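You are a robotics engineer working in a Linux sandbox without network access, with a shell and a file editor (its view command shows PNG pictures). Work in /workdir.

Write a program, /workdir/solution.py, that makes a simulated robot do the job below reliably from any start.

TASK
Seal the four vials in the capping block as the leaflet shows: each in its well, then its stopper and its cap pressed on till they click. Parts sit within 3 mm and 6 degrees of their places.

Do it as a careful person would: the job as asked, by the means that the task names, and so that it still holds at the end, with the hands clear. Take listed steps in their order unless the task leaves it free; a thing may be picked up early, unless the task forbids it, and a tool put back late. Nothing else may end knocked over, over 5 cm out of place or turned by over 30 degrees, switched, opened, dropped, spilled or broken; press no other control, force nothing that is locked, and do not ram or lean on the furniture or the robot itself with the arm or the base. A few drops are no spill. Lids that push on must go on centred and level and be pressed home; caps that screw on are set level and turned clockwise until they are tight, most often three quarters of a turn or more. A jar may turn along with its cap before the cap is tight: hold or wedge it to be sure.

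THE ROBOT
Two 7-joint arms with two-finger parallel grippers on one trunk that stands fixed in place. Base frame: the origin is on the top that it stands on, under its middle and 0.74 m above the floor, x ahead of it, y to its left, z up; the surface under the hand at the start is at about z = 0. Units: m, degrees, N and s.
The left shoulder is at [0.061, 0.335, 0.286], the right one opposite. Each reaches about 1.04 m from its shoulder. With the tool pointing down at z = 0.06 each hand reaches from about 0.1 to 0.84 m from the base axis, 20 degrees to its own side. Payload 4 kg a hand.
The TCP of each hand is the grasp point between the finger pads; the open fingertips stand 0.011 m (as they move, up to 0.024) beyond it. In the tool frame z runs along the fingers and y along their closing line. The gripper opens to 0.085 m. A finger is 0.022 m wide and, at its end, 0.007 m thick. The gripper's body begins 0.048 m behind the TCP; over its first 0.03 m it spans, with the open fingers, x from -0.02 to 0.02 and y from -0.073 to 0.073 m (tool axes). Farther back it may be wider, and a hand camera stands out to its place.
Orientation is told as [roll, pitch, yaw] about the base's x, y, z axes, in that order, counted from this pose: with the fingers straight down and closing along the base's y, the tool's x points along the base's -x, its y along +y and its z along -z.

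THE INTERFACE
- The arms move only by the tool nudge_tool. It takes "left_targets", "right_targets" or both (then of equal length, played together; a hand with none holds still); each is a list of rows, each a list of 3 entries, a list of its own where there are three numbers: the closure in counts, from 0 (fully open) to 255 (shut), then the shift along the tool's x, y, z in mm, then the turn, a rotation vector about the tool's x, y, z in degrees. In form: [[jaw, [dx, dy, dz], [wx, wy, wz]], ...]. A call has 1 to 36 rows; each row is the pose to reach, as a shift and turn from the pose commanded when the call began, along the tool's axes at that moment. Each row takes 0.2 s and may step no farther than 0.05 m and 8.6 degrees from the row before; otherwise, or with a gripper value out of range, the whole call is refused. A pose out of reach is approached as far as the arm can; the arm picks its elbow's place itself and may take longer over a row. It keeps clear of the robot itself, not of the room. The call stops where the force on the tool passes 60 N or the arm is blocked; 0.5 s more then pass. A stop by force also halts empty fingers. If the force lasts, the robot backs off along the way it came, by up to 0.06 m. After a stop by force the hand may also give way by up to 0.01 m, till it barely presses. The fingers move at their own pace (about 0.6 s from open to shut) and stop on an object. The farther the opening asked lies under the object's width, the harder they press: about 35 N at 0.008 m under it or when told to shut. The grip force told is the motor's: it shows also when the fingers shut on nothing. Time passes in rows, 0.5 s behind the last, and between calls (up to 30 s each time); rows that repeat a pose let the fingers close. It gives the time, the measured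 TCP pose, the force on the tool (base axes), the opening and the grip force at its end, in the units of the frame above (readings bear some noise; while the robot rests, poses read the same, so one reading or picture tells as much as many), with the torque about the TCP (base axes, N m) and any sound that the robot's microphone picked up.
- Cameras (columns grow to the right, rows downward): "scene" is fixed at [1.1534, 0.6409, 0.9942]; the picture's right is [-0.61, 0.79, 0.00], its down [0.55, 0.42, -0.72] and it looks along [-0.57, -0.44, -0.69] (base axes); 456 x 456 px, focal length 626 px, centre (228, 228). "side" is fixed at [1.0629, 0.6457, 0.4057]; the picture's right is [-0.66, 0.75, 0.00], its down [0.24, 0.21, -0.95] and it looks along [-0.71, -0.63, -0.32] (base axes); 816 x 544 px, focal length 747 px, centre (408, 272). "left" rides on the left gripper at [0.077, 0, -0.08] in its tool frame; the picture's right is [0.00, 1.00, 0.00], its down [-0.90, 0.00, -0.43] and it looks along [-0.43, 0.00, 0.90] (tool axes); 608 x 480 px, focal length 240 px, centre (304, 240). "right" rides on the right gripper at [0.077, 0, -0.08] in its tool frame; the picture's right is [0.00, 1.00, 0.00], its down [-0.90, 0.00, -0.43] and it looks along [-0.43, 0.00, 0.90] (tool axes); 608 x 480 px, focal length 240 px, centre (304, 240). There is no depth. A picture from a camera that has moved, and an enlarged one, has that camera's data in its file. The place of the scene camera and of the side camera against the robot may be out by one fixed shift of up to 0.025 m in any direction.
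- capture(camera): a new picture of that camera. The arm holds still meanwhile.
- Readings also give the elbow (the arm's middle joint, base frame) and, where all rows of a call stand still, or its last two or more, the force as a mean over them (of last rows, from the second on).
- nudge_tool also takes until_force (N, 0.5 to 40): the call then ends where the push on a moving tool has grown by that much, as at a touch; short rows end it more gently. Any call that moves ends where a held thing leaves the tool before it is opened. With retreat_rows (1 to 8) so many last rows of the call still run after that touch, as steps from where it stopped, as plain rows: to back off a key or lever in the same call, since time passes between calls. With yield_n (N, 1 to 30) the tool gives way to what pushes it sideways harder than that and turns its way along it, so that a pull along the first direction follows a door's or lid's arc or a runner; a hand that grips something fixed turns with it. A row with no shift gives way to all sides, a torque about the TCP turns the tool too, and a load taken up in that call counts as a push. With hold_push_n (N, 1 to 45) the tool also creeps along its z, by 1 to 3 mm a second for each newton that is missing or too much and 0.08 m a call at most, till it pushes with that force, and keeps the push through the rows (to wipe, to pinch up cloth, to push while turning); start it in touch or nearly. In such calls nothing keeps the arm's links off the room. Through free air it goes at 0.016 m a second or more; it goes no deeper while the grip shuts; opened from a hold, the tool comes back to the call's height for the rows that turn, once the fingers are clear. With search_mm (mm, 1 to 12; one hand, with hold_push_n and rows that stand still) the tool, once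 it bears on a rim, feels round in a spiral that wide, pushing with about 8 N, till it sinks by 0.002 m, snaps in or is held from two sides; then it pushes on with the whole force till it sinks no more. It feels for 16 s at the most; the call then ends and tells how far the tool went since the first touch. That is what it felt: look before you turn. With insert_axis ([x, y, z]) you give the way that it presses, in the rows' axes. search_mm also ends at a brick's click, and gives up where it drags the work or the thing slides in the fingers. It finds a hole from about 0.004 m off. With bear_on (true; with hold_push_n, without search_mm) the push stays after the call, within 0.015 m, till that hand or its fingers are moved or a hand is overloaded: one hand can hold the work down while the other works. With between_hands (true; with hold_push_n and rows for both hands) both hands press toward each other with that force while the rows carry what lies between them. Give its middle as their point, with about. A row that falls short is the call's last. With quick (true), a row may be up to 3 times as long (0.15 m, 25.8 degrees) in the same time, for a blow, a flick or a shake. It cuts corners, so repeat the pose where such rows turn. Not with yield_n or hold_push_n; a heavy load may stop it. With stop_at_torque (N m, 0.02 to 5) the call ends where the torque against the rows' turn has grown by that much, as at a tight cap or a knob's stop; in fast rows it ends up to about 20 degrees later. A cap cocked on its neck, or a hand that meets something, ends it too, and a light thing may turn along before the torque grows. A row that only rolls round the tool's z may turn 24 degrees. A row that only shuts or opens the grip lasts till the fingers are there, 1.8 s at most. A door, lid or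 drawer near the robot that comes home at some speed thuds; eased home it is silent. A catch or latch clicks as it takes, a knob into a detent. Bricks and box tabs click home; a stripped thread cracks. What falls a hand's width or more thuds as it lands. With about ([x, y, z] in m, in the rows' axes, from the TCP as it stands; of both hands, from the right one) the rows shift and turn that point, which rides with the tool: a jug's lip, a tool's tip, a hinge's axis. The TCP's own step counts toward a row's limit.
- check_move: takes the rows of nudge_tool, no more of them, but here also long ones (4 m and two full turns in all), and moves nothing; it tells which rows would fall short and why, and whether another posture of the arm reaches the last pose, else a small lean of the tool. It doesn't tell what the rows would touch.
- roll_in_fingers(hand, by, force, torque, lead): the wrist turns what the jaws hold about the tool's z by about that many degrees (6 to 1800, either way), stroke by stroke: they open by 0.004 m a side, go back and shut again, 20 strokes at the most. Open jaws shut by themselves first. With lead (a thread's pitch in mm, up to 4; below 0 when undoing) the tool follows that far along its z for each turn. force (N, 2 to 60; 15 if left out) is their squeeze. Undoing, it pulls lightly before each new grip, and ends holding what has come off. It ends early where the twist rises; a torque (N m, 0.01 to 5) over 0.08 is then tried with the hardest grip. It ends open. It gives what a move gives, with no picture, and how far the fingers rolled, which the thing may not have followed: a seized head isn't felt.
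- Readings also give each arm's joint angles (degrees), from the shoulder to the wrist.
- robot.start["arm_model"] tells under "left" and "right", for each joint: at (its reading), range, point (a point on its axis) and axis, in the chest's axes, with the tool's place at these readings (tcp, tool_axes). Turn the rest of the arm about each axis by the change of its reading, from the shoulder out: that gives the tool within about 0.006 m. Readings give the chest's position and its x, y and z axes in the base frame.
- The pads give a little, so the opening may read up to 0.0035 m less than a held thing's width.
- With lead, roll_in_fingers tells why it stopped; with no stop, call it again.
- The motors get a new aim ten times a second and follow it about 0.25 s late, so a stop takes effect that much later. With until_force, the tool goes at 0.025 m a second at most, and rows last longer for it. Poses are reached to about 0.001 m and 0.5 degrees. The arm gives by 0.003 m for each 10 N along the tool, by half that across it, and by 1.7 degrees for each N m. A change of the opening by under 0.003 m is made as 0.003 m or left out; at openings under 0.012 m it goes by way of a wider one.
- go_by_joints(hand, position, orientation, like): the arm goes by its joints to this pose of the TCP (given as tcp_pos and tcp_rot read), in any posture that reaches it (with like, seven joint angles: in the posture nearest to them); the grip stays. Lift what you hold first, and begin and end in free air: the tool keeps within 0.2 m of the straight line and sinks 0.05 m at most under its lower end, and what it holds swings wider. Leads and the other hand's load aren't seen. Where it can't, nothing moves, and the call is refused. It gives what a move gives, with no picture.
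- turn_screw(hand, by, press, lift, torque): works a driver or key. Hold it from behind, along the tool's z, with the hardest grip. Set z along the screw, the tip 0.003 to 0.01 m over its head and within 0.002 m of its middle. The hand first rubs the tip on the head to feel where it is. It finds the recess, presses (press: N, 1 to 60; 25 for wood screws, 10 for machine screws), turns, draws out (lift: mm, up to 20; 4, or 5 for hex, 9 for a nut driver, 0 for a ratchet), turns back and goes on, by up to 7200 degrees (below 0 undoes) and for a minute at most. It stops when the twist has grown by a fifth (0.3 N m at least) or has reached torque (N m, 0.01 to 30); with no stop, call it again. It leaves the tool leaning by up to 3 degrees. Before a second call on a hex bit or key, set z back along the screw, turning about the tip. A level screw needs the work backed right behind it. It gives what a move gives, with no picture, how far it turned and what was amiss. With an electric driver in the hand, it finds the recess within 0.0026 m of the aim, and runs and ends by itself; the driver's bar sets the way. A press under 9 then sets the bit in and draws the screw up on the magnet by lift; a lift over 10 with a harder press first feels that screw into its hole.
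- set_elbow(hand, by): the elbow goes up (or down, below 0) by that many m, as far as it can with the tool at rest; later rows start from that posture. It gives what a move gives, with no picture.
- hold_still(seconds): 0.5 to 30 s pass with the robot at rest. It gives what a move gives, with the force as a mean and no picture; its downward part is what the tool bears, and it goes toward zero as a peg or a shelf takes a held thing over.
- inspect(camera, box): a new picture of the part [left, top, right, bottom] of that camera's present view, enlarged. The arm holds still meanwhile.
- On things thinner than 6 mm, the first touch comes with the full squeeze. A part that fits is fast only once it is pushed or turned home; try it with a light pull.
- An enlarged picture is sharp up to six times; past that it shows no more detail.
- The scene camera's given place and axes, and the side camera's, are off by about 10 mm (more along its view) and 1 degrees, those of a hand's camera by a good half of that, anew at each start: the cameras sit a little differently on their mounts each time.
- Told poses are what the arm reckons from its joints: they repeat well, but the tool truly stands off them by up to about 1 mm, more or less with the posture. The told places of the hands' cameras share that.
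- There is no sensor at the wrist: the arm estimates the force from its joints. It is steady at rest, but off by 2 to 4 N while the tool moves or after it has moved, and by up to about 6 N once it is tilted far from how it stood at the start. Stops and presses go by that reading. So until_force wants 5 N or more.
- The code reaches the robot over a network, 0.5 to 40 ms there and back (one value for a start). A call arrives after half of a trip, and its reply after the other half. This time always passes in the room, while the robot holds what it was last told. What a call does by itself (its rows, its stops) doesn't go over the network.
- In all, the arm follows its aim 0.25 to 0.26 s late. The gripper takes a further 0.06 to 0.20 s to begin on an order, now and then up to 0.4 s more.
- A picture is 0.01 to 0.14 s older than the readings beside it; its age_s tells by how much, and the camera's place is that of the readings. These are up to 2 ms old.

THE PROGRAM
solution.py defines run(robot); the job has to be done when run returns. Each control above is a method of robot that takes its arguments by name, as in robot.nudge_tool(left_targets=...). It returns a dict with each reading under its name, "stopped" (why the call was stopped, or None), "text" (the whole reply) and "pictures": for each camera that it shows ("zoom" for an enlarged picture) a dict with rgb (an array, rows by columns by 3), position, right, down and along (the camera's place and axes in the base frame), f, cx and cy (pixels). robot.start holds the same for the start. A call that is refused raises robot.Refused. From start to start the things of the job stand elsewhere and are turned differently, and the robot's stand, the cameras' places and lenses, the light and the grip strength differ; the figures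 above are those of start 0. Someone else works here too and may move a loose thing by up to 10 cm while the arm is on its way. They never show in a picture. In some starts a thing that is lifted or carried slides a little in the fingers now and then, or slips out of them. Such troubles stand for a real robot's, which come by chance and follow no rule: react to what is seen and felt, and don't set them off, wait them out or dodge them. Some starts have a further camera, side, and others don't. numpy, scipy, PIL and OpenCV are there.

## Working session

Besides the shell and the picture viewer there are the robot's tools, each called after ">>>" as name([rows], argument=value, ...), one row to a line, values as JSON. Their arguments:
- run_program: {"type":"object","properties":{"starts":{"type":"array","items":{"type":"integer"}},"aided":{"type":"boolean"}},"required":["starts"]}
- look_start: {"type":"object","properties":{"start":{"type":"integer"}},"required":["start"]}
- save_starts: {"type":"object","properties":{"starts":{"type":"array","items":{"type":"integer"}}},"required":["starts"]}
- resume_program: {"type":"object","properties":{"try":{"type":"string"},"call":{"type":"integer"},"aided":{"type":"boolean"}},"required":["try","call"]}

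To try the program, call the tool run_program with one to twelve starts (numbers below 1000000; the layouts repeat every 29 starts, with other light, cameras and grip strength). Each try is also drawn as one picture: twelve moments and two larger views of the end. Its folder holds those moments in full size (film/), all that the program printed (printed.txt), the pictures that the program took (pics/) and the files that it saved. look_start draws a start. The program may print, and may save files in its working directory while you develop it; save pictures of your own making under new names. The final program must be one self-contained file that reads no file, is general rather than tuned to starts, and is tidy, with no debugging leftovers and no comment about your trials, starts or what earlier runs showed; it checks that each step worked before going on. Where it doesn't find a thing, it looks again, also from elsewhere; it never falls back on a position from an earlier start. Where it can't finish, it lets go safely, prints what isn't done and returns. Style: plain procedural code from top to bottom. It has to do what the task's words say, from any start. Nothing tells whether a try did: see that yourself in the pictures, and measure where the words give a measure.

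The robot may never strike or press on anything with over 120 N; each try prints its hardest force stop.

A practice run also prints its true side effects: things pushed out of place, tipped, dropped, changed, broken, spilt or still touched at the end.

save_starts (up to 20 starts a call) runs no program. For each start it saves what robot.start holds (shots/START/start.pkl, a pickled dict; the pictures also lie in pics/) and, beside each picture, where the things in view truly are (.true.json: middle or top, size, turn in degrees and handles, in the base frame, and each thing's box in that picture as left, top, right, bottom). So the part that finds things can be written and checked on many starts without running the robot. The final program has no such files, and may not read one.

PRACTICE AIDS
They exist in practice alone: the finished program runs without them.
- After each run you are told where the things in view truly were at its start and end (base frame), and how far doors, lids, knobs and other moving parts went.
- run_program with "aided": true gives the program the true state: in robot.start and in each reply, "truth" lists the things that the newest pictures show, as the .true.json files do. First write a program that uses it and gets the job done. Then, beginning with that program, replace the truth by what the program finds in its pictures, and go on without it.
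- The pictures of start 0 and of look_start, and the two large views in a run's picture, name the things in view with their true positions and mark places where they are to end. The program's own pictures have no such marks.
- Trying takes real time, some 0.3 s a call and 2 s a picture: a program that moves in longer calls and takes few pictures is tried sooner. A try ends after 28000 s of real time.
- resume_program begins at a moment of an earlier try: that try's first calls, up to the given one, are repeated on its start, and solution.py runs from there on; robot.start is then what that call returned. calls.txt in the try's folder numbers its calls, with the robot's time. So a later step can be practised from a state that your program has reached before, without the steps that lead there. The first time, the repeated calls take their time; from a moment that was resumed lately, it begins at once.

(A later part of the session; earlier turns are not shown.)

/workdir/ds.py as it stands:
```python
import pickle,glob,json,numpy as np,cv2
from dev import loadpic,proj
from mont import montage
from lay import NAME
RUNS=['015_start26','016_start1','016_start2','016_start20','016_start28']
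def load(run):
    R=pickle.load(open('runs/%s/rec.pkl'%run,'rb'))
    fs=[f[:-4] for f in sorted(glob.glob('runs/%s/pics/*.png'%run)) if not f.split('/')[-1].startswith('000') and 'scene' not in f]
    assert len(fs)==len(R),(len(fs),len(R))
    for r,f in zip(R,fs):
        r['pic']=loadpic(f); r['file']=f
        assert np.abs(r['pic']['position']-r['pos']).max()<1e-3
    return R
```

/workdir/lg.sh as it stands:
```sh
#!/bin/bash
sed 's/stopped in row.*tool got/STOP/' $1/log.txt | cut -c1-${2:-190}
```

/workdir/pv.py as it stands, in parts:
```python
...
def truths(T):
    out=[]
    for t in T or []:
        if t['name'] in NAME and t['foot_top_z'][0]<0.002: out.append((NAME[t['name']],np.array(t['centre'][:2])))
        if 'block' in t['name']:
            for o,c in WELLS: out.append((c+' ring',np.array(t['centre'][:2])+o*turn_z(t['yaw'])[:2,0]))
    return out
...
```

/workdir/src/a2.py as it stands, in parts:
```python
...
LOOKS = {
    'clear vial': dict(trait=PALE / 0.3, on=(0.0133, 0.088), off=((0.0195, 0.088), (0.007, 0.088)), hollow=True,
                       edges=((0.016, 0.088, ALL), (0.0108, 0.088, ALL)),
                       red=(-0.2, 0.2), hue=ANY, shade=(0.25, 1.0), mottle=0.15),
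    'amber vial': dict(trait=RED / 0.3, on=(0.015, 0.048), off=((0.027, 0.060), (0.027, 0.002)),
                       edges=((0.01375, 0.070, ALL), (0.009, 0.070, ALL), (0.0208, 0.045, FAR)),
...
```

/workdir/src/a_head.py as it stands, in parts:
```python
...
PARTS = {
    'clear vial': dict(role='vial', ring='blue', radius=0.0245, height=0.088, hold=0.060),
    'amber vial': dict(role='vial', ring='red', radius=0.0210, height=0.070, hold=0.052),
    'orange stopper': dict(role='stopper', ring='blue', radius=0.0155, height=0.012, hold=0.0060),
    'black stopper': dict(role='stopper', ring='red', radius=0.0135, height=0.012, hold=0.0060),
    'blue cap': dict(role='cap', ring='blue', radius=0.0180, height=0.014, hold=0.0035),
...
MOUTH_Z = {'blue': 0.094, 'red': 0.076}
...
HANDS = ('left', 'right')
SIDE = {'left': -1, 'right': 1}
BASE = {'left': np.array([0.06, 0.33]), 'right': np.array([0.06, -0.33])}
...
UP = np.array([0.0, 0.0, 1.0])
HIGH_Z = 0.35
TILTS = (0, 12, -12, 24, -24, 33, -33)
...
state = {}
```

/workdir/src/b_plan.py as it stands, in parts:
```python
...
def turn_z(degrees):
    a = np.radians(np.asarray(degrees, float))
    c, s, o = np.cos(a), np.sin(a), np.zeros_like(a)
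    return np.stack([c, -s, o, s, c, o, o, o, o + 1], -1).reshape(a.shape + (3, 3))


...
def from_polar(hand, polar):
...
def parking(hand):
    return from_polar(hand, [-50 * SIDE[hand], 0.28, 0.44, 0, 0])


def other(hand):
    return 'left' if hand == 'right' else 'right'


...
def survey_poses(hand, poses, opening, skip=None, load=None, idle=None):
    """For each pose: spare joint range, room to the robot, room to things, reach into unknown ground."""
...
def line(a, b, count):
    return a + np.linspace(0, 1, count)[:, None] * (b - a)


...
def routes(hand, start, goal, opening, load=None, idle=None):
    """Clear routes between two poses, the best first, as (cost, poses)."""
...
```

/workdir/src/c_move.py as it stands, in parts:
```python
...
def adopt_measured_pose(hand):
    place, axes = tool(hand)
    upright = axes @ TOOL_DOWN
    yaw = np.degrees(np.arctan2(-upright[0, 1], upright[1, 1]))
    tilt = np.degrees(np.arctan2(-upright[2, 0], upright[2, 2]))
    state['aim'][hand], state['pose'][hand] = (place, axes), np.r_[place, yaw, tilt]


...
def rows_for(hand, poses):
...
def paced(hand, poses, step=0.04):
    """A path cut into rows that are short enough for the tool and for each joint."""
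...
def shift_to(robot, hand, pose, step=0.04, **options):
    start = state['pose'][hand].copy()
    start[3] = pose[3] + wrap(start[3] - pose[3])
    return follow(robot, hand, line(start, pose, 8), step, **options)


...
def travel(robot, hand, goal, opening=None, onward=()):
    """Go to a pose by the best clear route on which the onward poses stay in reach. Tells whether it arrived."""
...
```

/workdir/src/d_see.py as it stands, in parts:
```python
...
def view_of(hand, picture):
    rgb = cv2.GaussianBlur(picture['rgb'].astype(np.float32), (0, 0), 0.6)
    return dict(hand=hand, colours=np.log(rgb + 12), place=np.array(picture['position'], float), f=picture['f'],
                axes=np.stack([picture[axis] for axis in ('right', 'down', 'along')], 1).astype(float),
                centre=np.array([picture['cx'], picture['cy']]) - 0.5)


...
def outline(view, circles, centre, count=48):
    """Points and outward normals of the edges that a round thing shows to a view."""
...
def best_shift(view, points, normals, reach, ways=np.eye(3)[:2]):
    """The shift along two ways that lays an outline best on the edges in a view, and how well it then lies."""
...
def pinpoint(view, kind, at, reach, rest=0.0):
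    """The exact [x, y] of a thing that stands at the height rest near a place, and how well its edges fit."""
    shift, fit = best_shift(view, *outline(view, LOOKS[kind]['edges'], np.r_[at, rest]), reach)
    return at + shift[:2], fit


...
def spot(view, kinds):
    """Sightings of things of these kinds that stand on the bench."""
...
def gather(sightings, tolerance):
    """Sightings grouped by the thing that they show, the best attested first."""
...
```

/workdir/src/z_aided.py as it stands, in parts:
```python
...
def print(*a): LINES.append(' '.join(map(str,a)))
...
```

```bash
cd /workdir && cat > p6.py <<'E'
from pv import *
M=pickle.load(open('mounts7.pkl','rb'))
VIAL={'blue':'clear vial','red':'amber vial'}; STOP={'blue':'orange stopper','red':'black stopper'}
def held(v,k,foot,ax):
    edges=[e for e in LOOKS[k]['edges']]
    ways=np.array([np.cross(ax[:,1],UP),UP])
    P,N=outline(v,edges,foot)
    sh,fit=best_shift(v,P,N,0.006,ways)
    sh2,fit2=best_shift(v,P+sh,N,0.002,np.array([ways[0],ax[:,1]]))
    return np.r_[sh@ways[0],sh[2],sh2@ax[:,1]]*1000,fit2
for run in sys.argv[1:] or RUNS:
    R=load(run); state['mount']=dict(M[run]); print(run)
    for i,r in enumerate(R):
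        if r['tag'] in('survey','calib'): continue
        v=view_of(r['hand'],r['pic']); k=r['kind']; pl,ax=r['tool']; T=truths(r['truth'])
        if r['tag']=='pick':
            c=min([c for kk,c in T if kk==k],key=lambda c:np.hypot(*(c-pl[:2])))
            S=spot(v,[k]); G=gather(S,0.01)
            p=min([g['at'] for g in G],key=lambda a:np.hypot(*(a-c))) if G else c*np.nan
            print('\n %d %s %s t%d pick %s'%(i,r['hand'][0],k,r['poses'][r['hand']][4],np.round((p-c)*1000,1)),end='')
        if r['tag']=='held': foot=(np.r_[p,0]-pl)@ax; print(' y%.1f'%(foot[1]*1000),end=''); foot[1]=0
        if r['tag'] in('held','lifted','place'):
            e,fit=held(v,k,pl+ax@foot,ax); print(' %s[%.1f %.1f %.1f|%.2f]'%(r['tag'][0],*e,fit),end='')
        if r['tag']=='place':
            ring=PARTS[k]['ring']; role=PARTS[k]['role']
            c=min([c for kk,c in T if kk==ring+' ring'],key=lambda c:np.hypot(*(c-pl[:2])))
            q,fit=pinpoint(v,ring+' ring',c,0.005); print(' ring %s %.2f'%(np.round((q-c)*1000,1),fit),end='')
            if role!='vial':
                kk=VIAL[ring] if role=='stopper' else STOP[ring]
                m,fit=pinpoint(v,kk,c,0.005,0.006 if role=='stopper' else MOUTH_Z[ring]-0.008); print(' mouth %s %.2f'%(np.round((m-q)*1000,1),fit),end='')
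    print()
E
python3 p6.py 015_start26 016_start1 016_start28
```

```text
015_start26

 16 r clear vial t0 pick [-0.6 -1.3] y1.1 h[1.4 -0.9 -0.4|0.45] p[1.3 -1.0 -0.2|0.41] ring [-0.1 -1.2] 0.56
 21 r amber vial t0 pick [ 0.1 -0.7] y0.1 h[1.8 -2.1 0.0|0.58] p[1.4 -1.5 -0.0|0.57] ring [ 0.2 -0.4] 0.54
 26 r amber vial t0 pick [ 0.5 -0.3] y-0.6 h[1.5 -2.1 -0.2|0.56] p[1.5 -2.2 -0.3|0.56] ring [ 0.3 -1. ] 0.57
 35 l clear vial t0 pick [ 1.3 -0. ] y0.4 h[1.7 -0.9 -0.0|0.40] p[0.6 -0.4 0.5|0.36] ring [-0.2 -1.5] 0.53
 40 l orange stopper t0 pick [ 0.2 -1.1] y0.1 h[0.3 -1.3 0.0|0.57] p[0.8 -2.0 0.0|0.61] ring [ 0.  -1.2] 0.51 mouth [0.1 0.3] 0.72
 46 l black stopper t0 pick [-0.3 -0.4] y1.4 h[5.9 -6.5 0.5|0.60] p[1.5 -2.2 0.0|0.51] ring [ 0.4 -0.8] 0.55 mouth [ 0.5 -0.6] 0.58
 52 r black stopper t0 pick [ 1. -1.] y-2.7 h[0.2 0.9 1.8|0.32] p[-3.1 -6.7 2.5|0.33] ring [ 0.8 -0.8] 0.55 mouth [0.5 0. ] 0.55
016_start1

 16 l clear vial t0 pick [-0.5 -0.5] y-0.6 h[2.0 -1.3 0.1|0.43] l[0.5 -1.0 0.1|0.44] p[1.2 -0.9 0.4|0.43] ring [ 0.1 -0.8] 0.53
 22 l amber vial t0 pick [-0.2 -0.9] y-1.2 h[4.2 -3.0 -0.7|0.59] l[5.4 -3.2 -0.8|0.57] p[4.2 -2.1 -0.2|0.59] ring [-0.1 -0.7] 0.55
 28 l amber vial t0 pick [0.8 0.2] y0.1 h[3.0 -2.7 -0.8|0.59] l[2.9 -2.3 -0.1|0.59] p[2.6 -1.8 0.0|0.58] ring [-0.2 -0.3] 0.53
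 34 l clear vial t-12 pick [-0.2 -0.7] y-0.2 h[4.9 -1.6 -0.4|0.46] l[3.8 -0.8 0.0|0.44] p[5.1 -1.2 -0.3|0.52] ring [-0.2  0.4] 0.53
 40 l black stopper t0 pick [-0.4 -0.6] y0.1 h[2.8 -3.2 -0.7|0.53] l[4.7 -4.9 -0.2|0.66] p[3.2 -3.7 -0.6|0.66] ring [-0.4 -0.4] 0.54 mouth [ 1.  -0.2] 0.57
 47 l orange stopper t0 pick [ 0.5 -1.2] y-0.5 h[6.4 -5.5 -0.4|0.55] l[2.5 -2.2 -0.3|0.60] p[3.2 -3.0 -0.2|0.59] ring [ 0.  -0.6] 0.53 mouth [0.1 0.1] 0.72
 58 r orange stopper t0 pick [0.8 3. ] y0.8 h[1.1 -2.9 1.0|0.52] l[0.2 -2.3 1.2|0.51] p[1.2 -4.4 0.6|0.53] ring [1.2 2.2] 0.51 mouth [0.5 0.3] 0.75
 65 r black stopper t0 pick [1.8 1.9] y-0.3 h[0.4 -3.9 0.0|0.64] l[1.1 -4.5 0.0|0.70] p[1.9 -5.8 -0.1|0.70] ring [1.4 2.1] 0.54 mouth [1.1 0.1] 0.52
 72 r blue cap t0 pick [1.7 2.2] y-1.1 h[0.4 -2.0 -0.3|0.53] l[0.7 -2.0 0.1|0.55] p[0.8 -2.8 -0.7|0.58] ring [1.3 0.9] 0.46 mouth [0.8 0.8] 0.61
 79 r blue cap t0 pick [2.9 1.6] y-1.2 h[1.1 -2.7 -0.7|0.60] l[1.6 -2.8 -1.0|0.60] p[0.2 -2.1 0.2|0.57] ring [0.9 2.6] 0.46 mouth [ 1.  -0.3] 0.62
 86 r red cap t0 pick [2.7 2.8] y-1.5 h[0.7 -1.4 -0.4|0.57] l[1.0 -2.0 -0.3|0.60] p[0.8 -1.9 -0.7|0.59] ring [1.3 1.9] 0.48 mouth [1.3 0.1] 0.61
 93 r red cap t0 pick [1.4 2. ] y-0.4 h[0.0 -2.1 -0.5|0.58] l[0.7 -2.8 -0.9|0.61] p[0.8 -3.8 -0.5|0.63] ring [1.5 1.9] 0.49 mouth [1.2 0.6] 0.60
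016_start28

 16 r clear vial t0 pick [-0.4  1.2] y-0.8 h[1.3 -0.8 -1.0|0.47] l[2.2 -1.2 -0.6|0.41] p[5.7 -3.5 -0.5|0.44] ring [-0.4  0.6] 0.57
 22 r amber vial t0 pick [0.6 1.2] y-0.8 h[3.2 -2.2 -0.4|0.63] l[3.8 -2.7 -0.5|0.57] p[4.0 -3.5 -0.9|0.64] ring [-0.4  0.8] 0.58
 28 r amber vial t12 pick [nan nan] ynan h[-8.7 -8.7 -2.9|nan] l[-8.7 -8.7 -2.9|nan] p[-8.7 -8.7 -2.9|nan] ring [-0.5  1. ] 0.61
 38 l clear vial t-33 pick [0.2 0. ] y0.2 h[0.6 -1.2 -0.1|0.23] l[0.5 -1.3 0.2|0.21] p[5.6 -6.4 -0.4|0.22] ring [ 2. -4.] 0.31
 44 l orange stopper t0 pick [-0.7  0.5] y0.4 h[1.1 -2.6 -0.2|0.58] l[1.8 -3.4 -0.0|0.63] p[2.2 -3.4 -0.3|0.60] ring [-0.8  0.5] 0.54 mouth [0.1 0.3] 0.73
 51 l black stopper t0 pick [0.5 0.7] y-0.2 h[2.0 -3.6 0.1|0.61] l[2.2 -4.0 -0.2|0.77] p[1.9 -3.5 -0.1|0.70] ring [-0.5  0.1] 0.60 mouth [0.9 0.5] 0.59
 58 r black stopper t0 pick [-0.1  2.1] y-1.3 h[6.4 -6.3 -0.5|0.57] l[5.1 -5.0 -0.6|0.70] p[2.4 -2.6 0.2|0.78] ring [-0.7  1.2] 0.54 mouth [-0.1  0.3] 0.57
 65 r orange stopper t-12 pick [0.6 0.9] y-0.9 h[6.3 -4.5 -0.2|0.48] l[6.6 -4.6 -0.4|0.51] p[6.6 -4.2 -0.3|0.53] ring [-0.9  0.8] 0.58 mouth [ 0.8 -0.6] 0.72
 72 r blue cap t0 pick [0.8 1.2] y-1.8 h[1.4 -1.4 -1.2|0.45] l[3.2 -4.3 -0.5|0.40] p[0.2 0.0 -1.4|0.55] ring [-0.3  1.1] 0.52 mouth [-0.1  0.3] 0.68
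 79 r red cap t0 pick [0.4 1.2]
 81 r red cap t0 pick [-0.4  1.2] y-1.2 h[1.3 -1.9 -1.1|0.54] l[1.6 -2.0 -1.0|0.57] p[1.1 -1.7 -1.2|0.62] ring [-0.5  0.8] 0.55 mouth [0.  0.4] 0.70
 88 r blue cap t-12 pick [1.2 1.5] y-0.9 h[2.3 -2.0 -1.3|0.53] l[1.8 -1.6 -1.0|0.58] p[2.9 -1.2 -1.3|0.72] ring [-1.4  1.4] 0.59 mouth [ 0.8 -0.2] 0.61
 95 l red cap t-12 pick [-0.3  0.8] y-0.9 h[1.1 -1.5 -0.3|0.53] l[1.5 -1.0 -0.3|0.58] p[1.1 -0.6 -0.0|0.61] ring [-0.9  0.1] 0.53 mouth [0.6 0. ] 0.70
```

```bash
cd /workdir && ./lg.sh runs/016_start1 230 | awk '/PLAN blue cap/{c++} c>=1' | head -48 | cut -c1-225 | sed 's/elb[0-9.]* q\[[^]]*\]//'; grep -n "snap" runs/016_start1/calls.txt | head -3; tail -5 runs/016_start1/calls.txt | cut -c1-250
```

```text
PLAN blue cap [0.256 0.203] 0 right 0 -142.5 -165.0 0.3
 227.6 r n5  -> [  0.248   0.197   0.094 217.5     0.   ] err [-1.1  0.3 -0.3] [-0.   0.4  0.1] F[0.1, 0.3, 0.8] w0.0520 g0    
 228.5 r n2  -> [   0.256    0.203    0.048 -142.5      0.   ] err [ 0.2 -0.5 -0.7] [-0.2 -0.1  0. ] F[-0.6, -0.1, 1.7] w0.0520 g0    
 229.4 r n2  -> [   0.256    0.203    0.027 -142.5      0.   ] err [ 0.1 -0.2  0.2] [-0.2 -0.1  0. ] F[-0.1, 1.3, 0.0] w0.0520 g0    
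 230.7 r n1  -> [   0.256    0.203    0.027 -142.5      0.   ] err [ 0.1 -0.3  0.1] [-0.2 -0.1  0. ] F[-0.5, 1.2, -0.5] w0.0360 g40    
   foot [ 0.1033  0.     26.5988] [-0.      0.     26.5009]
   in hand [-0.6  0.4  0. ] tilt 0
 231.6 r n2  -> [   0.256    0.203    0.048 -142.5      0.   ] err [ 0.4  0.4 -0.2] [-0.   0.4 -0. ] F[-1.1, -0.1, 0.5] w0.0360 g39    
   in hand [0.3 0.8 0.2] tilt 0
 234.0 r n9  -> [  0.455   0.099   0.178 195.      0.   ] err [-0.5 -0.6 -0.7] [0.1 0.  0.1] F[-0.1, -0.6, 0.8] w0.0360 g40    
   in hand [-0.   0.5  0.7] tilt 0
 234.9 r n2  -> [   0.465    0.102    0.131 -165.       0.   ] err [-0.  -0.4 -0.4] [ 0.1 -0.1  0.1] F[-1.0, 0.5, 1.9] w0.0360 g40    
   in hand [0.  0.2 0.6] tilt 0
 236.5 r n5 {'until_force': 6} -> [   0.465    0.102    0.113 -165.       0.   ] err [0.1 0.6 2.8] [ 0.1 -0.2  0.1] F[-0.9, -0.5, 4.1] w0.0360 g40    
   foot z 0.8017684708555295
 237.4 r n1  -> [   0.465    0.102    0.113 -165.       0.   ] err [0.2 0.3 0.5] [ 0.1 -0.2  0.1] F[-0.6, -0.1, -0.1] w0.0460 g0   snap 
 238.3 r n2  -> [   0.465    0.102    0.15  -165.       0.   ] err [0.5 0.4 0.4] [ 0.  -0.1  0.1] F[-0.3, -0.1, 1.6] w0.0460 g0    
   released [0.0621 0.4403] [0.089, 0.102] 0
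 239.5 r n1  -> [   0.465    0.102    0.15  -165.       0.   ] err [-0.7 -0.1 -0.5] [0. 0. 0.] F[-1.7, -0.9, 1.4] w0.0000 g28    
 240.2 r n1  -> [   0.465    0.102    0.13  -165.       0.   ] err [ 0.7 -0.2  0.3] [0. 0. 0.] F[0.1, 1.1, 0.0] w0.0000 g28    
 242.6 r n12 {'until_force': 28} -> [   0.465    0.102    0.096 -165.       0.   ] err [ 0.4  0.  30.7] [ 0.2 -0.   0. ] F[-0.8, -0.4, 1.4] w0.0000 g34  STOP  
 243.5 r n2  -> [   0.465    0.102    0.166 -165.       0.   ] err [-0.7 -0.8 -1. ] [ 0.1  0.1 -0.1] F[-0.4, 0.7, 0.6] w0.0000 g28    
   pressed [0.0621 0.4403] [0.089, 0.102] 0
PLAN blue cap [ 0.402 -0.058] 3 right 0 -172.5 -142.5 0.3
 245.5 r n6  -> [  0.392  -0.059   0.094 187.5     0.   ] err [-0.6  0.  -0.1] [-0.2  0.1 -0.2] F[-1.3, 0.0, -0.1] w0.0524 g0    
 246.4 r n2  -> [   0.402   -0.058    0.048 -172.5      0.   ] err [-0.2  0.8 -0.5] [-0.2  0.1 -0.1] F[-1.0, -1.3, 0.9] w0.0524 g0    
 247.3 r n2  -> [   0.402   -0.058    0.027 -172.5      0.   ] err [-0.5 -0.1 -0.2] [-0.2  0.1 -0.1] F[-1.1, -0.6, 0.0] w0.0524 g0    
 248.5 r n1  -> [   0.402   -0.058    0.027 -172.5      0.   ] err [-0.5 -0.2 -0. ] [ 0.3  0.  -0.1] F[0.1, 0.1, 0.7] w0.0360 g44    
   foot [ 0.5216  0.     26.5003] [-0.      0.     26.5009]
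   in hand [0. 0. 0.] tilt 0
 249.5 r n2  -> [   0.402   -0.058    0.048 -172.5      0.   ] err [-0.4 -0.2  0.1] [ 0.3  0.  -0.1] F[-1.0, 0.4, 0.9] w0.0360 g45    
   in hand [ 0.9  0.1 -0.4] tilt 0
 251.7 r n8  -> [  0.253   0.088   0.178 217.5     0.   ] err [-0.8  0.2 -0.1] [ 0.1 -0.   0.4] F[0.8, 0.6, 1.1] w0.0360 g44    
   in hand [0.2 0.2 0.4] tilt 0
 252.6 r n2  -> [   0.261    0.094    0.131 -142.5      0.   ] err [ 0.4 -0.5 -0.6] [-0.2 -0.  -0.1] F[-0.5, -0.3, 0.3] w0.0360 g44    
   in hand [0.6 0.2 0.4] tilt 0
 254.4 r n5 {'until_force': 6} -> [   0.261    0.094    0.113 -142.5      0.   ] err [-0.1  0.6  2.8] [-0.2 -0.  -0.1] F[-0.4, 0.5, 2.3] w0.0360 g44  STOP  
   foot z 0.7989534262865527
 255.3 r n1  -> [   0.26     0.095    0.115 -142.5      0.   ] err [ 0.  -0.1 -0.2] [-0.2 -0.  -0.1] F[-0.4, 0.6, 1.5] w0.0460 g0    
 256.4 r n2  -> [   0.261    0.094    0.15  -142.5      0.   ] err [ 0.1 -0.3  0.1] [-0.2 -0.1 -0.2] F[0.1, 0.2, 0.2] w0.0460 g0    
   released [-0.0621  0.5597] [0.089, 0.102] 0
 257.6 r n1  -> [   0.261    0.094    0.15  -142.5      0.   ] err [-0.4 -0.4 -0.6] [ 0.1 -0.   0.3] F[0.3, 1.2, 0.7] w0.0000 g34    
 258.3 r n1  -> [   0.261    0.094    0.13  -142.5      0.   ] err [ 0.2  0.2 -0.2] [ 0.1 -0.   0.3] F[-0.2, 0.5, 1.1] w0.0000 g34    
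 260.6 r n12 {'until_force': 28} -> [   0.261    0.094    0.096 -142.5      0.   ] err [ 0.4  0.6 29.1] [ 0.4  0.  -0.2] F[0.2, -0.3, 2.7] w0.0000 g35  STOP snap 
 261.7 r n3  -> [   0.261    0.094    0.166 -142.5      0.   ] err [-0.4 -0.8  0.2] [-0.1 -0.1 -0.2] F[-0.2, 1.5, -0.4] w0.0000 g34    
   pressed [-0.0621  0.5597] [0.088, 0.101] 0
PLAN red cap [ 0.24  -0.042] 1 right 0 -150.0 -157.5 0.3
 263.8 r n6  -> [  0.231  -0.047   0.094 210.      0.   ] err [-0.  -0.9 -0.3] [-0.1 -0.1  0.2] F[-0.8, -0.4, 1.2] w0.0488 g0    
319 299.9 s nudge_tool
320 299.9 s capture
321 300.2 s check_move
322 303.9 s nudge_tool
323 307.0 s nudge_tool
```

```bash
cd /workdir && grep -n -E " 24[0-6]\.[0-9] s" runs/016_start1/calls.txt; ./lg.sh runs/016_start1 230 | grep -E "PLAN|snap|pressed" | sed 's/elb[0-9.]* q\[[^]]*\]//' | cut -c1-150 | sed -n 5,20p
cp solution.py sol_aided_old.py
cat > solution.py <<'E'
def run(robot):
    def show(tag):
        r=robot.capture(camera='right')
        print(tag,[(t['name'],t['centre'],t['foot_top_z']) for t in r['truth'] if abs(t['centre'][0]-0.465)<0.01 and abs(t['centre'][1]-0.102)<0.01])
    def go(jaw,dz,n=3):
        r=robot.nudge_tool(right_targets=[[jaw,[0,0,dz*(k+1)/n],[0,0,0]] for k in range(n)])
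        print(r['right_tcp_pos'],r['right_grip_width'],r['right_contact_force'],r.get('heard'),r['stopped'])
    show('start'); go(105,0); go(105,48,5); go(171,0,1); show('held'); go(171,-15); show('lifted'); go(171,15); go(105,0,1); go(105,-40)
E
```

```text
248:248 240.2 s nudge_tool
249:249 242.6 s nudge_tool
250:250 243.5 s nudge_tool
251:251 243.5 s capture
252:252 243.8 s check_move
253:253 245.5 s nudge_tool
254:254 245.5 s capture
255:255 246.4 s nudge_tool
PLAN black stopper [ 0.495 -0.097] 1 left 0 75.0 67.5 0.3
 142.9 l n12 {'until_force': 28} -> [ 0.397  0.099  0.075 67.5    0.   ] err [ 0.4 -1.  29. ] [ 0.1  0.1 -0.3] F[0.1, 0.6, 2.9] w0.0000 g35  STOP snap
   pressed [ 0.0207 -0.1866] [0.068, 0.08] 0
PLAN orange stopper [0.337 0.184] 0 left 0 75.0 75.0 0.4
 160.8 l n12 {'until_force': 28} -> [ 0.465  0.102  0.093 75.     0.   ] err [ 0.4 -0.4 29. ] [-0.  -0.4 -0. ] F[0.9, 0.3, 0.9] w0.0000 g26  STOP snap
   pressed [0.0621 0.4403] [0.086, 0.098] 0
PLAN orange stopper [0.091 0.118] 3 right 0 -90.0 -112.5 0.8
 203.6 r n12 {'until_force': 28} -> [   0.261    0.094    0.093 -112.5      0.   ] err [ 0.5  0.8 29.6] [ 0.1 -0.2 -0. ] F[-0.5, 0.1, 3.2] w0.0000 g35
   pressed [-0.0621  0.5597] [0.086, 0.098] 0
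PLAN black stopper [0.175 0.126] 2 right 0 -142.5 -157.5 0.4
 224.4 r n12 {'until_force': 28} -> [   0.329    0.097    0.075 -157.5      0.   ] err [ 0.5  0.1 29.3] [ 0.  -0.1 -0. ] F[-0.3, -1.0, 2.2] w0.0000 g3
   pressed [-0.0207  1.1866] [0.068, 0.08] 0
PLAN blue cap [0.256 0.203] 0 right 0 -142.5 -165.0 0.3
 237.4 r n1  -> [   0.465    0.102    0.113 -165.       0.   ] err [0.2 0.3 0.5] [ 0.1 -0.2  0.1] F[-0.6, -0.1, -0.1] w0.0460 g0   snap 
   pressed [0.0621 0.4403] [0.089, 0.102] 0
PLAN blue cap [ 0.402 -0.058] 3 right 0 -172.5 -142.5 0.3
```

>>> resume_program(try="016_start1", call=250, aided=true)

```text
start 1: the program ran to its end; ended at 252 s after 10 calls; force stops 0; side effects: none; picture: runs/017_start1/film.png
truly, at the start (base frame, m): vial capping block middle [0.363, 0.098, 0.013], turned -178.0 degrees; large clear vial middle [0.627, 0.076, 0.044], turned 127.0 degrees; small amber vial middle [0.422, 0.199, 0.035], turned 82.0 degrees; small amber vial middle [0.746, 0.237, 0.035], turned 70.0 degrees; large clear vial middle [0.727, 0.021, 0.044], turned 11.0 degrees; orange vial stopper middle [0.337, 0.184, 0.006], turned 167.0 degrees; blue vial cap middle [0.402, -0.058, 0.007], turned -104.0 degrees; black vial stopper middle [0.495, -0.097, 0.006], turned -61.0 degrees; red vial cap middle [0.24, -0.042, 0.007], turned -108.0 degrees; black vial stopper middle [0.175, 0.126, 0.006], turned 19.0 degrees; red vial cap middle [0.138, -0.041, 0.007], turned 121.0 degrees; orange vial stopper middle [0.091, 0.118, 0.006], turned 128.0 degrees; blue vial cap middle [0.256, 0.203, 0.007], turned 160.0 degrees; vial sealing leaflet middle [0.428, -0.25, 0.133], turned 174.0 degrees; cracked brown pump rotor middle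 [0.815, -0.07, 0.018], turned -180.0 degrees
truly, at the end (base frame, m): vial capping block middle [0.363, 0.098, 0.013], turned -178.0 degrees; large clear vial middle [0.465, 0.102, 0.05], turned 120.0 degrees; small amber vial middle [0.329, 0.098, 0.041], turned 59.0 degrees; small amber vial middle [0.397, 0.099, 0.041], turned 47.0 degrees; large clear vial middle [0.261, 0.095, 0.05], turned 41.0 degrees; orange vial stopper middle [0.465, 0.102, 0.092], turned 167.0 degrees; blue vial cap middle [0.402, -0.058, 0.007], turned -104.0 degrees; black vial stopper middle [0.397, 0.099, 0.074], turned -69.0 degrees; red vial cap middle [0.24, -0.042, 0.007], turned -108.0 degrees; black vial stopper middle [0.329, 0.098, 0.074], turned 4.0 degrees; red vial cap middle [0.138, -0.041, 0.007], turned 121.0 degrees; orange vial stopper middle [0.261, 0.095, 0.092], turned 103.0 degrees; blue vial cap middle [0.465, 0.102, 0.096], turned 138.0 degrees; vial sealing leaflet middle [0.428, -0.25, 0.133], turned 174.0 degrees; white pump rotor middle [0.83, 0.1, 0.018], turned -180.0 degrees; cracked brown pump rotor middle [0.815, -0.07, 0.018], turned -180.0 degrees
start [('large clear vial', [0.465, 0.102, 0.05], [0.006, 0.094]), ('orange vial stopper', [0.465, 0.102, 0.092], [0.086, 0.098]), ('blue vial cap', [0.465, 0.102, 0.096], [0.089, 0.102])]
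[0.4643, 0.101, 0.1649] 0.0504 [-0.8, 0.6, 1.0] None None
[0.4641, 0.1011, 0.117] 0.0504 [-1.1, -0.9, 0.9] None None
[0.4641, 0.1012, 0.1173] 0.036 [-0.9, -1.2, 0.7] None None
held [('large clear vial', [0.465, 0.101, 0.05], [0.006, 0.094]), ('orange vial stopper', [0.465, 0.101, 0.092], [0.086, 0.098]), ('blue vial cap', [0.465, 0.101, 0.096], [0.089, 0.103])]
[0.4641, 0.1015, 0.1325] 0.036 [1.1, -0.3, -0.6] None None
lifted [('large clear vial', [0.465, 0.102, 0.065], [0.021, 0.11]), ('orange vial stopper', [0.465, 0.101, 0.108], [0.101, 0.114]), ('blue vial cap', [0.465, 0.102, 0.111], [0.104, 0.118])]
[0.4639, 0.1012, 0.1171] 0.036 [-1.0, 1.6, 1.4] None None
[0.4639, 0.1012, 0.1173] 0.0497 [-0.9, 1.6, 2.6] None None
[0.4645, 0.1016, 0.1572] 0.0497 [0.6, -0.2, 0.6] None None
```

```bash
cd /workdir && for r in 016_start1 016_start28 015_start26; do echo $r; ./lg.sh runs/$r 250 | grep -E -A2 "until_force': 6" | sed 's/elb[0-9.]* q\[[^]]*\]//; s/ -> \[[^]]*\]//; s/{.*}//' | grep -v '^--' | paste - - - | awk '{$1="";print}' | sed 's/\] \[[^]]*\] F/] F/g; s/\(foot z -\?[0-9]*\.[0-9]\)[0-9]*/\1/' | cut -c1-170; done
```

```text
016_start1
 l n8 err [-0.3 0.3 2. ] F[-0.3, 0.8, 4.5] w0.0488 g35 foot z 0.0 71.2 l n1 err [-0.4 0.3 1.9] F[0.8, 0.4, 0.5] w0.0595 g0
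 l n8 err [0.5 0. 2.2] F[-0.9, 0.4, 3.9] w0.0420 g36 foot z 0.2 90.8 l n1 err [0.6 0. 2.2] F[0.1, 0.0, 0.8] w0.0524 g0
 l n8 err [-0.3 0.2 1.6] F[-0.3, 0.8, 0.4] w0.0416 g35 STOP foot z -0.4 105.2 l n1 err [1.2 0. 0.2] F[-0.5, 1.0, 0.4] w0.0524 g0
 l n8 err [-0.5 -0.2 1.8] F[0.3, 1.2, 1.7] w0.0488 g35 STOP foot z -0.1 123.8 l n1 err [ 0. -0.1 -0.1] F[0.5, 0.3, 1.0] w0.0588 g0
 l n4 err [ 0.4 -0.6 2.3] F[0.1, -0.3, 0.7] w0.0268 g31 STOP foot z 0.2 138.0 l n1 err [0. 0. 0.] F[0.3, -0.2, 0.2] w0.0376 g0
 l n4 err [ 0.3 -0.1 2.1] F[-0.1, 1.3, 5.0] w0.0308 g30 foot z 0.0 155.9 l n1 err [0.2 0. 2. ] F[0.7, 1.0, 0.5] w0.0412 g0
 r n4 err [ 0.1 -0. 3. ] F[-0.5, 0.2, 1.4] w0.0304 g31 STOP foot z 0.9 198.5 r n1 err [ 0. 0. -0.1] F[-0.2, 0.4, 0.8] w0.0412 g0
 r n4 err [-0.3 0.8 3.2] F[-0.8, -0.5, 1.5] w0.0268 g30 STOP foot z 1.1 219.3 r n1 err [ 0. 0. -0.1] F[-0.7, -0.4, 0.6] w0.0372 g0
 r n5 err [0.1 0.6 2.8] F[-0.9, -0.5, 4.1] w0.0360 g40 foot z 0.8 237.4 r n1 err [0.2 0.3 0.5] F[-0.6, -0.1, -0.1] w0.0460 g0 snap
 r n5 err [-0.1 0.6 2.8] F[-0.4, 0.5, 2.3] w0.0360 g44 STOP foot z 0.7 255.3 r n1 err [ 0. -0.1 -0.2] F[-0.4, 0.6, 1.5] w0.0460 g0
 r n5 err [-0.3 -0. 3. ] F[0.3, -1.5, 2.3] w0.0324 g44 STOP foot z 1.0 273.6 r n1 err [ 0. -0.1 -0.2] F[0.3, -1.2, 1.5] w0.0420 g0
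 r n5 err [0.2 0.7 3. ] F[-0.2, 0.0, 5.7] w0.0320 g44 foot z 1.0 293.6 r n1 err [0.2 0.6 3. ] F[-0.2, -0.4, 0.9] w0.0420 g0
016_start28
 r n8 err [-0.3 0.3 2. ] F[-0.1, -0.5, 0.5] w0.0483 g22 STOP foot z 0.0 76.8 r n1 err [ 0. 0.1 -0.1] F[-0.1, -0.4, 0.2] w0.0597 g0
 r n8 err [-0.2 0.3 1.8] F[-1.3, 0.6, 1.5] w0.0416 g20 foot z -0.1 92.2 r n1 err [-0.2 0.3 1.8] F[-0.9, 1.7, -2.0] w0.0524 g0
 r n8 err [-0.2 0.3 2.2] F[-0.4, 0.6, -1.4] w0.0421 g21 STOP foot z 0.1 110.9 r n1 err [ 0. -0.1 -0.1] F[-0.7, 1.6, -1.8] w0.0521 g0
 l n8 err [-0.3 -0.8 2.3] F[3.1, -2.0, -1.7] w0.0483 g20 STOP foot z 0.3 156.0 l n1 err [ 0. 0. -0.1] F[3.1, -1.6, -2.3] w0.0597 g0
 l n4 err [-0.3 -0.5 2.7] F[-1.7, 2.1, 4.6] w0.0305 g22 foot z 0.6 171.2 l n1 err [-0.4 -0.3 2.4] F[-0.5, 0.6, -1.8] w0.0413 g0
 l n4 err [-0.2 -0.1 2.6] F[-0.4, 0.7, 0.6] w0.0265 g22 STOP foot z 0.5 190.3 l n1 err [ 0. 0.1 -0.1] F[-0.5, 0.7, -0.2] w0.0373 g0
 r n4 err [-0.6 0.3 2.8] F[-1.0, 0.5, 0.1] w0.0265 g22 STOP foot z 0.8 216.3 r n1 err [ 0.6 -0.6 -0.1] F[-1.4, 1.1, -0.6] w0.0373 g0
 r n4 err [-0.3 -0.3 2.6] F[1.5, 2.5, -0.2] w0.0308 g22 STOP foot z 0.6 237.9 r n1 err [0.1 0.1 0. ] F[1.6, 2.9, -0.9] w0.0416 g0
 r n5 err [-0.4 0.2 1.9] F[-1.2, -0.4, -0.1] w0.0365 g26 STOP foot z -0.0 258.9 r n1 err [ 0. 0. -0.1] F[-0.6, -0.1, -1.0] w0.0464 g0
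 r n5 err [0.1 0.3 2.5] F[-1.4, 2.0, -0.9] w0.0321 g25 STOP foot z 0.5 287.1 r n1 err [ 0. 0. -0.1] F[-1.1, 2.1, -1.7] w0.0424 g0
 r n5 err [0.1 0.1 2.6] F[0.2, 0.2, 4.4] w0.0359 g24 foot z 0.5 309.8 r n1 err [-0.1 -0. 2.6] F[1.2, 1.0, -1.1] w0.0459 g0
 l n5 err [ 0.9 -0. 2.5] F[0.0, 0.0, -0.3] w0.0324 g25 STOP foot z 0.5 344.0 l n1 err [0. 0. 0.] F[0.1, 0.0, -1.4] w0.0421 g0
015_start26sed: can't read runs/015_start26/log.txt: No such file or directory
```

```bash
cd /workdir && for r in 016_start2 016_start20; do echo $r; ./lg.sh runs/$r 330 | tail -32 | sed 's/err \[[^]]*\] \[[^]]*\] F\[[^]]*\]//' | cut -c1-210 | uniq; done
```

```text
016_start2
  71.3 r n1  -> [  0.142   0.067   0.084 157.5     0.   ]  w0.0419 g38 elb0.012 q[  76   31   -2  112    1   37 -102]   
   in hand [ 0.5 -0.4  0.2] tilt 0
  73.7 r n8 {'until_force': 6} -> [  0.142   0.067   0.056 157.5     0.   ]  w0.0419 g38 elb0.012 q[  77   34   -2  113    1   32 -102] STOP  
   foot z 0.0002998745929957275
  74.6 r n1  -> [  0.142   0.067   0.058 157.5     0.   ]  w0.0525 g0 elb0.012 q[  77   34   -2  113    1   32 -102]   
  75.9 r n4  -> [  0.142   0.067   0.128 157.5     0.   ]  w0.0525 g0 elb0.011 q[  77   26   -2  110    1   44 -102]   
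   released [0.096  0.5165] [0.006, 0.076] 0
PLAN clear vial [0.198 0.351] 3 right 0 -127.5 -127.5 0.8
  80.3 r n13  -> [  0.192   0.343   0.168 232.5     0.   ]  w0.0656 g0 elb0.027 q[ 76  63 -16  28  14  90 -30]   
  81.2 r n2  -> [   0.198    0.351    0.122 -127.5      0.   ]  w0.0656 g0 elb0.030 q[ 75  66 -15  30  14  85 -30]   
  82.9 r n6  -> [   0.198    0.351    0.06  -127.5      0.   ]  w0.0656 g0 elb0.033 q[ 75  69 -15  36  14  77 -31]   
  84.2 r n1  -> [   0.198    0.351    0.06  -127.5      0.   ]  w0.0486 g38 elb0.032 q[ 75  69 -15  36  14  77 -31]   
   foot [ 0.3023  0.     60.1   ] [-0.  0. 60.]
   in hand [0.  0.4 0. ] tilt 0
  85.4 r n4  -> [   0.198    0.351    0.122 -127.5      0.   ]  w0.0406 g0 elb0.029 q[ 75  66 -15  31  14  84 -30] stopped in row 4 (right hand): the held thing left the tool; the commanded pose is now the meas
   in hand [-0.5 -6.1 62.7] tilt 0
LOST [{'name': 'large clear vial', 'centre': [0.193, 0.355, 0.044], 'size': [0.049, 0.049, 0.088], 'yaw': 52.0, 'tilt': 0, 'foot_top_z': [0.0, 0.088]}, {'name': 'large clear vial', 'centre': [0.193, 0.355, 0.04
PLAN clear vial [0.193 0.355] 3 right 0 -127.5 -127.5 1.0
  87.7 r n2  -> [  0.187   0.347   0.168 232.5     0.   ]  w0.0656 g0 elb0.027 q[ 76  63 -15  28  13  90 -31]   
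  88.6 r n2  -> [   0.193    0.355    0.122 -127.5      0.   ]  w0.0656 g0 elb0.027 q[ 76  67 -14  27  13  86 -30]   
  90.3 r n6  -> [   0.193    0.355    0.06  -127.5      0.   ]  w0.0656 g0 elb0.030 q[ 75  69 -14  34  13  78 -31]   
  91.5 r n1  -> [   0.193    0.355    0.06  -127.5      0.   ]  w0.0486 g38 elb0.031 q[ 75  69 -14  35  14  77 -31]   
   foot [-0.6333  0.     60.0963] [-0.  0. 60.]
   in hand [0.  0.5 0. ] tilt 1
  92.8 r n4  -> [   0.193    0.355    0.122 -127.5      0.   ]  w0.0486 g38 elb0.026 q[ 76  67 -14  28  13  86 -30]   
   in hand [ 0.3 -0.1 -0.3] tilt 0
   check right hand would fall short: row 4, 5, 6, 7, 8, 9, 10, 11, 12, 13, 14, 15, 16, 17, 18, 19, 20, 21, 22, 23, 24, 25 (row 4: the arm would meet the other arm; short by 0.009 m and 0.0 degrees; another po
   check right hand would fall short: row 4, 5, 6, 7, 8, 9, 10, 11, 12, 13, 14, 15, 16, 17, 18, 19, 20, 21, 22, 23 (row 4: the arm would meet the other arm; short by 0.005 m and 0.0 degrees; another posture of
no carry
016_start20
   in hand [ 0.4 -0.4  2.7] tilt 0
 143.2 r n8 {'until_force': 6} -> [  0.237  -0.466   0.056 120.    -12.   ]  w0.0417 g30 elb0.066 q[-22  28  28 137 -28  34  14] STOP  
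   foot z 2.502089046327751
 144.2 r n1  -> [  0.237  -0.466   0.061 120.    -12.   ]  w0.0523 g0 elb0.066 q[-22  28  28 137 -28  34  14]   
 145.5 r n4  -> [  0.237  -0.466   0.128 120.    -12.   ]  w0.0523 g0 elb0.053 q[-14  16  35 132 -16  48   2]   
   released [ 0. -0.] [0.006, 0.076] 0
PLAN amber vial [ 0.094 -0.238] 1 left -12 -157.5 -120.0 3.9
 149.2 r n10  -> [  0.24   -0.544   0.44  130.      0.   ]  w0.0000 g24 elb0.032 q[-11  -6  34  87   4  98  -5]   
   check left hand would fall short: row 26, 27, 28, 29, 30 (row 26: the arm would meet the other arm; short by 0.004 m and 0.0 degrees; another posture of the arm reaches the last pose)
   check left hand would fall short: row 27, 28, 29, 30 (row 27: the arm would meet the other arm; short by 0.007 m and 0.0 degrees; another posture of the arm reaches the last pose)
   check left hand would fall short: row 26, 27, 28, 29, 30 (row 26: the arm would meet the other arm; short by 0.004 m and 0.0 degrees; another posture of the arm reaches the last pose)
   check left hand would fall short: row 26, 27, 28, 29, 30 (row 26: the arm would meet the other arm; short by 0.007 m and 0.0 degrees; another posture of the arm reaches the last pose)
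PLAN amber vial [ 0.094 -0.238] 1 left -12 -67.5 -60.0 4.4
   check left hand would fall short: row 28, 29, 30 (row 28: the arm would meet the other arm; short by 0.044 m and 0.0 degrees; another posture of the arm reaches the last pose)
   check left hand would fall short: row 28, 29, 30 (row 28: the arm would meet the other arm; short by 0.045 m and 0.0 degrees; another posture of the arm reaches the last pose)
   check left hand would fall short: row 28, 29, 30 (row 28: the arm would meet the other arm; short by 0.044 m and 0.0 degrees; another posture of the arm reaches the last pose)
PLAN amber vial [ 0.094 -0.238] 1 left -12 -127.5 -120.0 4.7
 154.1 l n13  -> [  0.29    0.142   0.26  231.551  -7.443]  w0.0577 g0 elb0.004 q[ 39   2   7 114  -8  65 -79]   
 157.8 l n12  -> [  0.098  -0.233   0.15  232.5   -12.   ]  w0.0577 g0 elb0.014 q[  79   37   -3   86   -9   50 -128]   
 159.0 l n2  -> [   0.094   -0.238    0.104 -127.5    -12.   ]  w0.0577 g0 elb0.015 q[  80   41   -3   88  -10   43 -128]   
 161.3 l n5  -> [   0.094   -0.238    0.052 -127.5    -12.   ]  w0.0577 g0 elb0.017 q[  80   46   -3   90  -11   36 -126]   
 162.5 l n1  -> [   0.094   -0.238    0.052 -127.5    -12.   ]  w0.0421 g30 elb0.017 q[  80   46   -3   89  -10   37 -126]   
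   foot [11.3249  0.     51.265 ] [10.8114  0.     50.8637]
   in hand [ 0.6 -0.1 -0.1] tilt 0
 163.7 l n3  -> [   0.094   -0.238    0.104 -127.5    -12.   ]  w0.0421 g30 elb0.013 q[  80   41   -2   87  -10   43 -127]   
   in hand [0.5 0.4 0.4] tilt 0
   check left hand would fall short: row 2 (row 2: the arm would meet the other arm; short by 0.04 m and 0.0 degrees; another posture of the arm reaches the last pose)
   check left hand would fall short: row 2 (row 2: the arm would meet the other arm; short by 0.041 m and 0.0 degrees; another posture of the arm reaches the last pose)
no carry
```

```bash
cd /workdir && cat > src/z_margin.py <<'E'

import re,pickle
def log(*a): pass
def run(robot):
    state.update(reading=robot.start,aim={},pose={},opening={h:0.085 for h in HANDS},load={h:None for h in HANDS},block=None,parts=[],done=[0]*4,active=None)
    for h in HANDS: adopt_measured_pose(h)
    for h in HANDS:
        state['opening'][h]=0.05
        shift_to(robot,h,np.r_[state['pose'][h][:2],HIGH_Z,state['pose'][h][3:]])
    rng=np.random.default_rng(0); out=[]
    for h in ('right','left'):
        o=other(h)
        travel(robot,o,parking(o)); travel(robot,h,from_polar(h,[55*SIDE[h],0.45,0.3,0,0]))
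        n=0
        while n<70:
            which=rng.choice(['other','other','other','mast','own'])
            c={'other':BASE[o],'mast':np.zeros(2),'own':BASE[h]}[which]
            az=rng.uniform(-110,110); d=turn_z(az)[:2,0]; z=rng.choice([0.03,0.06,0.12,0.17,0.25]); tilt=rng.choice(TILTS); yaw=rng.uniform(-180,180)
            a=np.r_[c+d*(0.2 if which!='own' else 0.3),z,yaw,tilt]; b=np.r_[c+d*0.03,z,yaw,tilt]
            P=line(a,b,18); sv=survey_poses(h,P,0.05)
            if sv[1][0]<0.05 or sv[0][sv[1]>-0.02].min()<4 or sv[1].min()>0: continue
            W=routes(h,state['pose'][h],a,0.05)
            if not W: continue
            rows=paced(h,W[0][1]); rows=rows[np.unique(np.linspace(0,len(rows)-1,16).round().astype(int))]
            P=P[1:]; allp=np.concatenate([rows,P])
            try: t=robot.check_move(**{h+'_targets':rows_for(h,allp)})['text']
            except robot.Refused as e: continue
            n+=1
            m=re.search(r'\(row (\d+): ([^;]*); short by ([\d.]+)',t)
            out.append(dict(h=h,which=which,P=allp,n0=len(rows),row=int(m[1])-1 if m else None,why=m[2] if m else '',short=float(m[3]) if m else 0,idle=state['pose'][o],elbow=state['reading'][o+'_elbow']))
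    pickle.dump(out,open('margin.pkl','wb'))
E
cat src/a_head.py src/b_plan.py src/c_move.py src/z_margin.py > solution.py
```

```text
(no output)
```

>>> run_program(starts=[0])

```text
start 0: the program ran to its end; ended at 24 s after 150 calls; force stops 0; side effects: none; picture: runs/018_start0/film.png
truly, at the start (base frame, m): vial capping block middle [0.375, 0.1, 0.013], turned -180.0 degrees; large clear vial middle [0.501, -0.038, 0.044], turned 48.0 degrees; small amber vial middle [0.576, 0.259, 0.035], turned 58.0 degrees; small amber vial middle [0.699, 0.227, 0.035], turned 179.0 degrees; large clear vial middle [0.713, -0.037, 0.044], turned -5.0 degrees; orange vial stopper middle [0.517, 0.18, 0.006], turned 51.0 degrees; blue vial cap middle [0.27, -0.052, 0.007], turned -53.0 degrees; black vial stopper middle [0.134, -0.035, 0.006], turned 95.0 degrees; red vial cap middle [0.27, 0.203, 0.007], turned 113.0 degrees; black vial stopper middle [0.073, 0.067, 0.006], turned -173.0 degrees; red vial cap middle [0.184, 0.105, 0.007], turned 78.0 degrees; orange vial stopper middle [0.012, -0.083, 0.006], turned 58.0 degrees; blue vial cap middle [0.406, 0.195, 0.007], turned -58.0 degrees; vial sealing leaflet middle [0.39, -0.241, 0.133], turned -174.0 degrees
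truly, at the end (base frame, m): vial capping block middle [0.375, 0.1, 0.013], turned -180.0 degrees; large clear vial middle [0.501, -0.038, 0.044], turned 48.0 degrees; small amber vial middle [0.576, 0.259, 0.035], turned 58.0 degrees; small amber vial middle [0.699, 0.227, 0.035], turned 179.0 degrees; large clear vial middle [0.713, -0.037, 0.044], turned -5.0 degrees; orange vial stopper middle [0.517, 0.18, 0.006], turned 51.0 degrees; blue vial cap middle [0.27, -0.052, 0.007], turned -53.0 degrees; black vial stopper middle [0.134, -0.035, 0.006], turned 95.0 degrees; red vial cap middle [0.27, 0.203, 0.007], turned 113.0 degrees; black vial stopper middle [0.073, 0.067, 0.006], turned -173.0 degrees; red vial cap middle [0.184, 0.105, 0.007], turned 78.0 degrees; orange vial stopper middle [0.012, -0.083, 0.006], turned 58.0 degrees; blue vial cap middle [0.406, 0.195, 0.007], turned -58.0 degrees; vial sealing leaflet middle [0.39, -0.241, 0.133], turned -174.0 degrees
```

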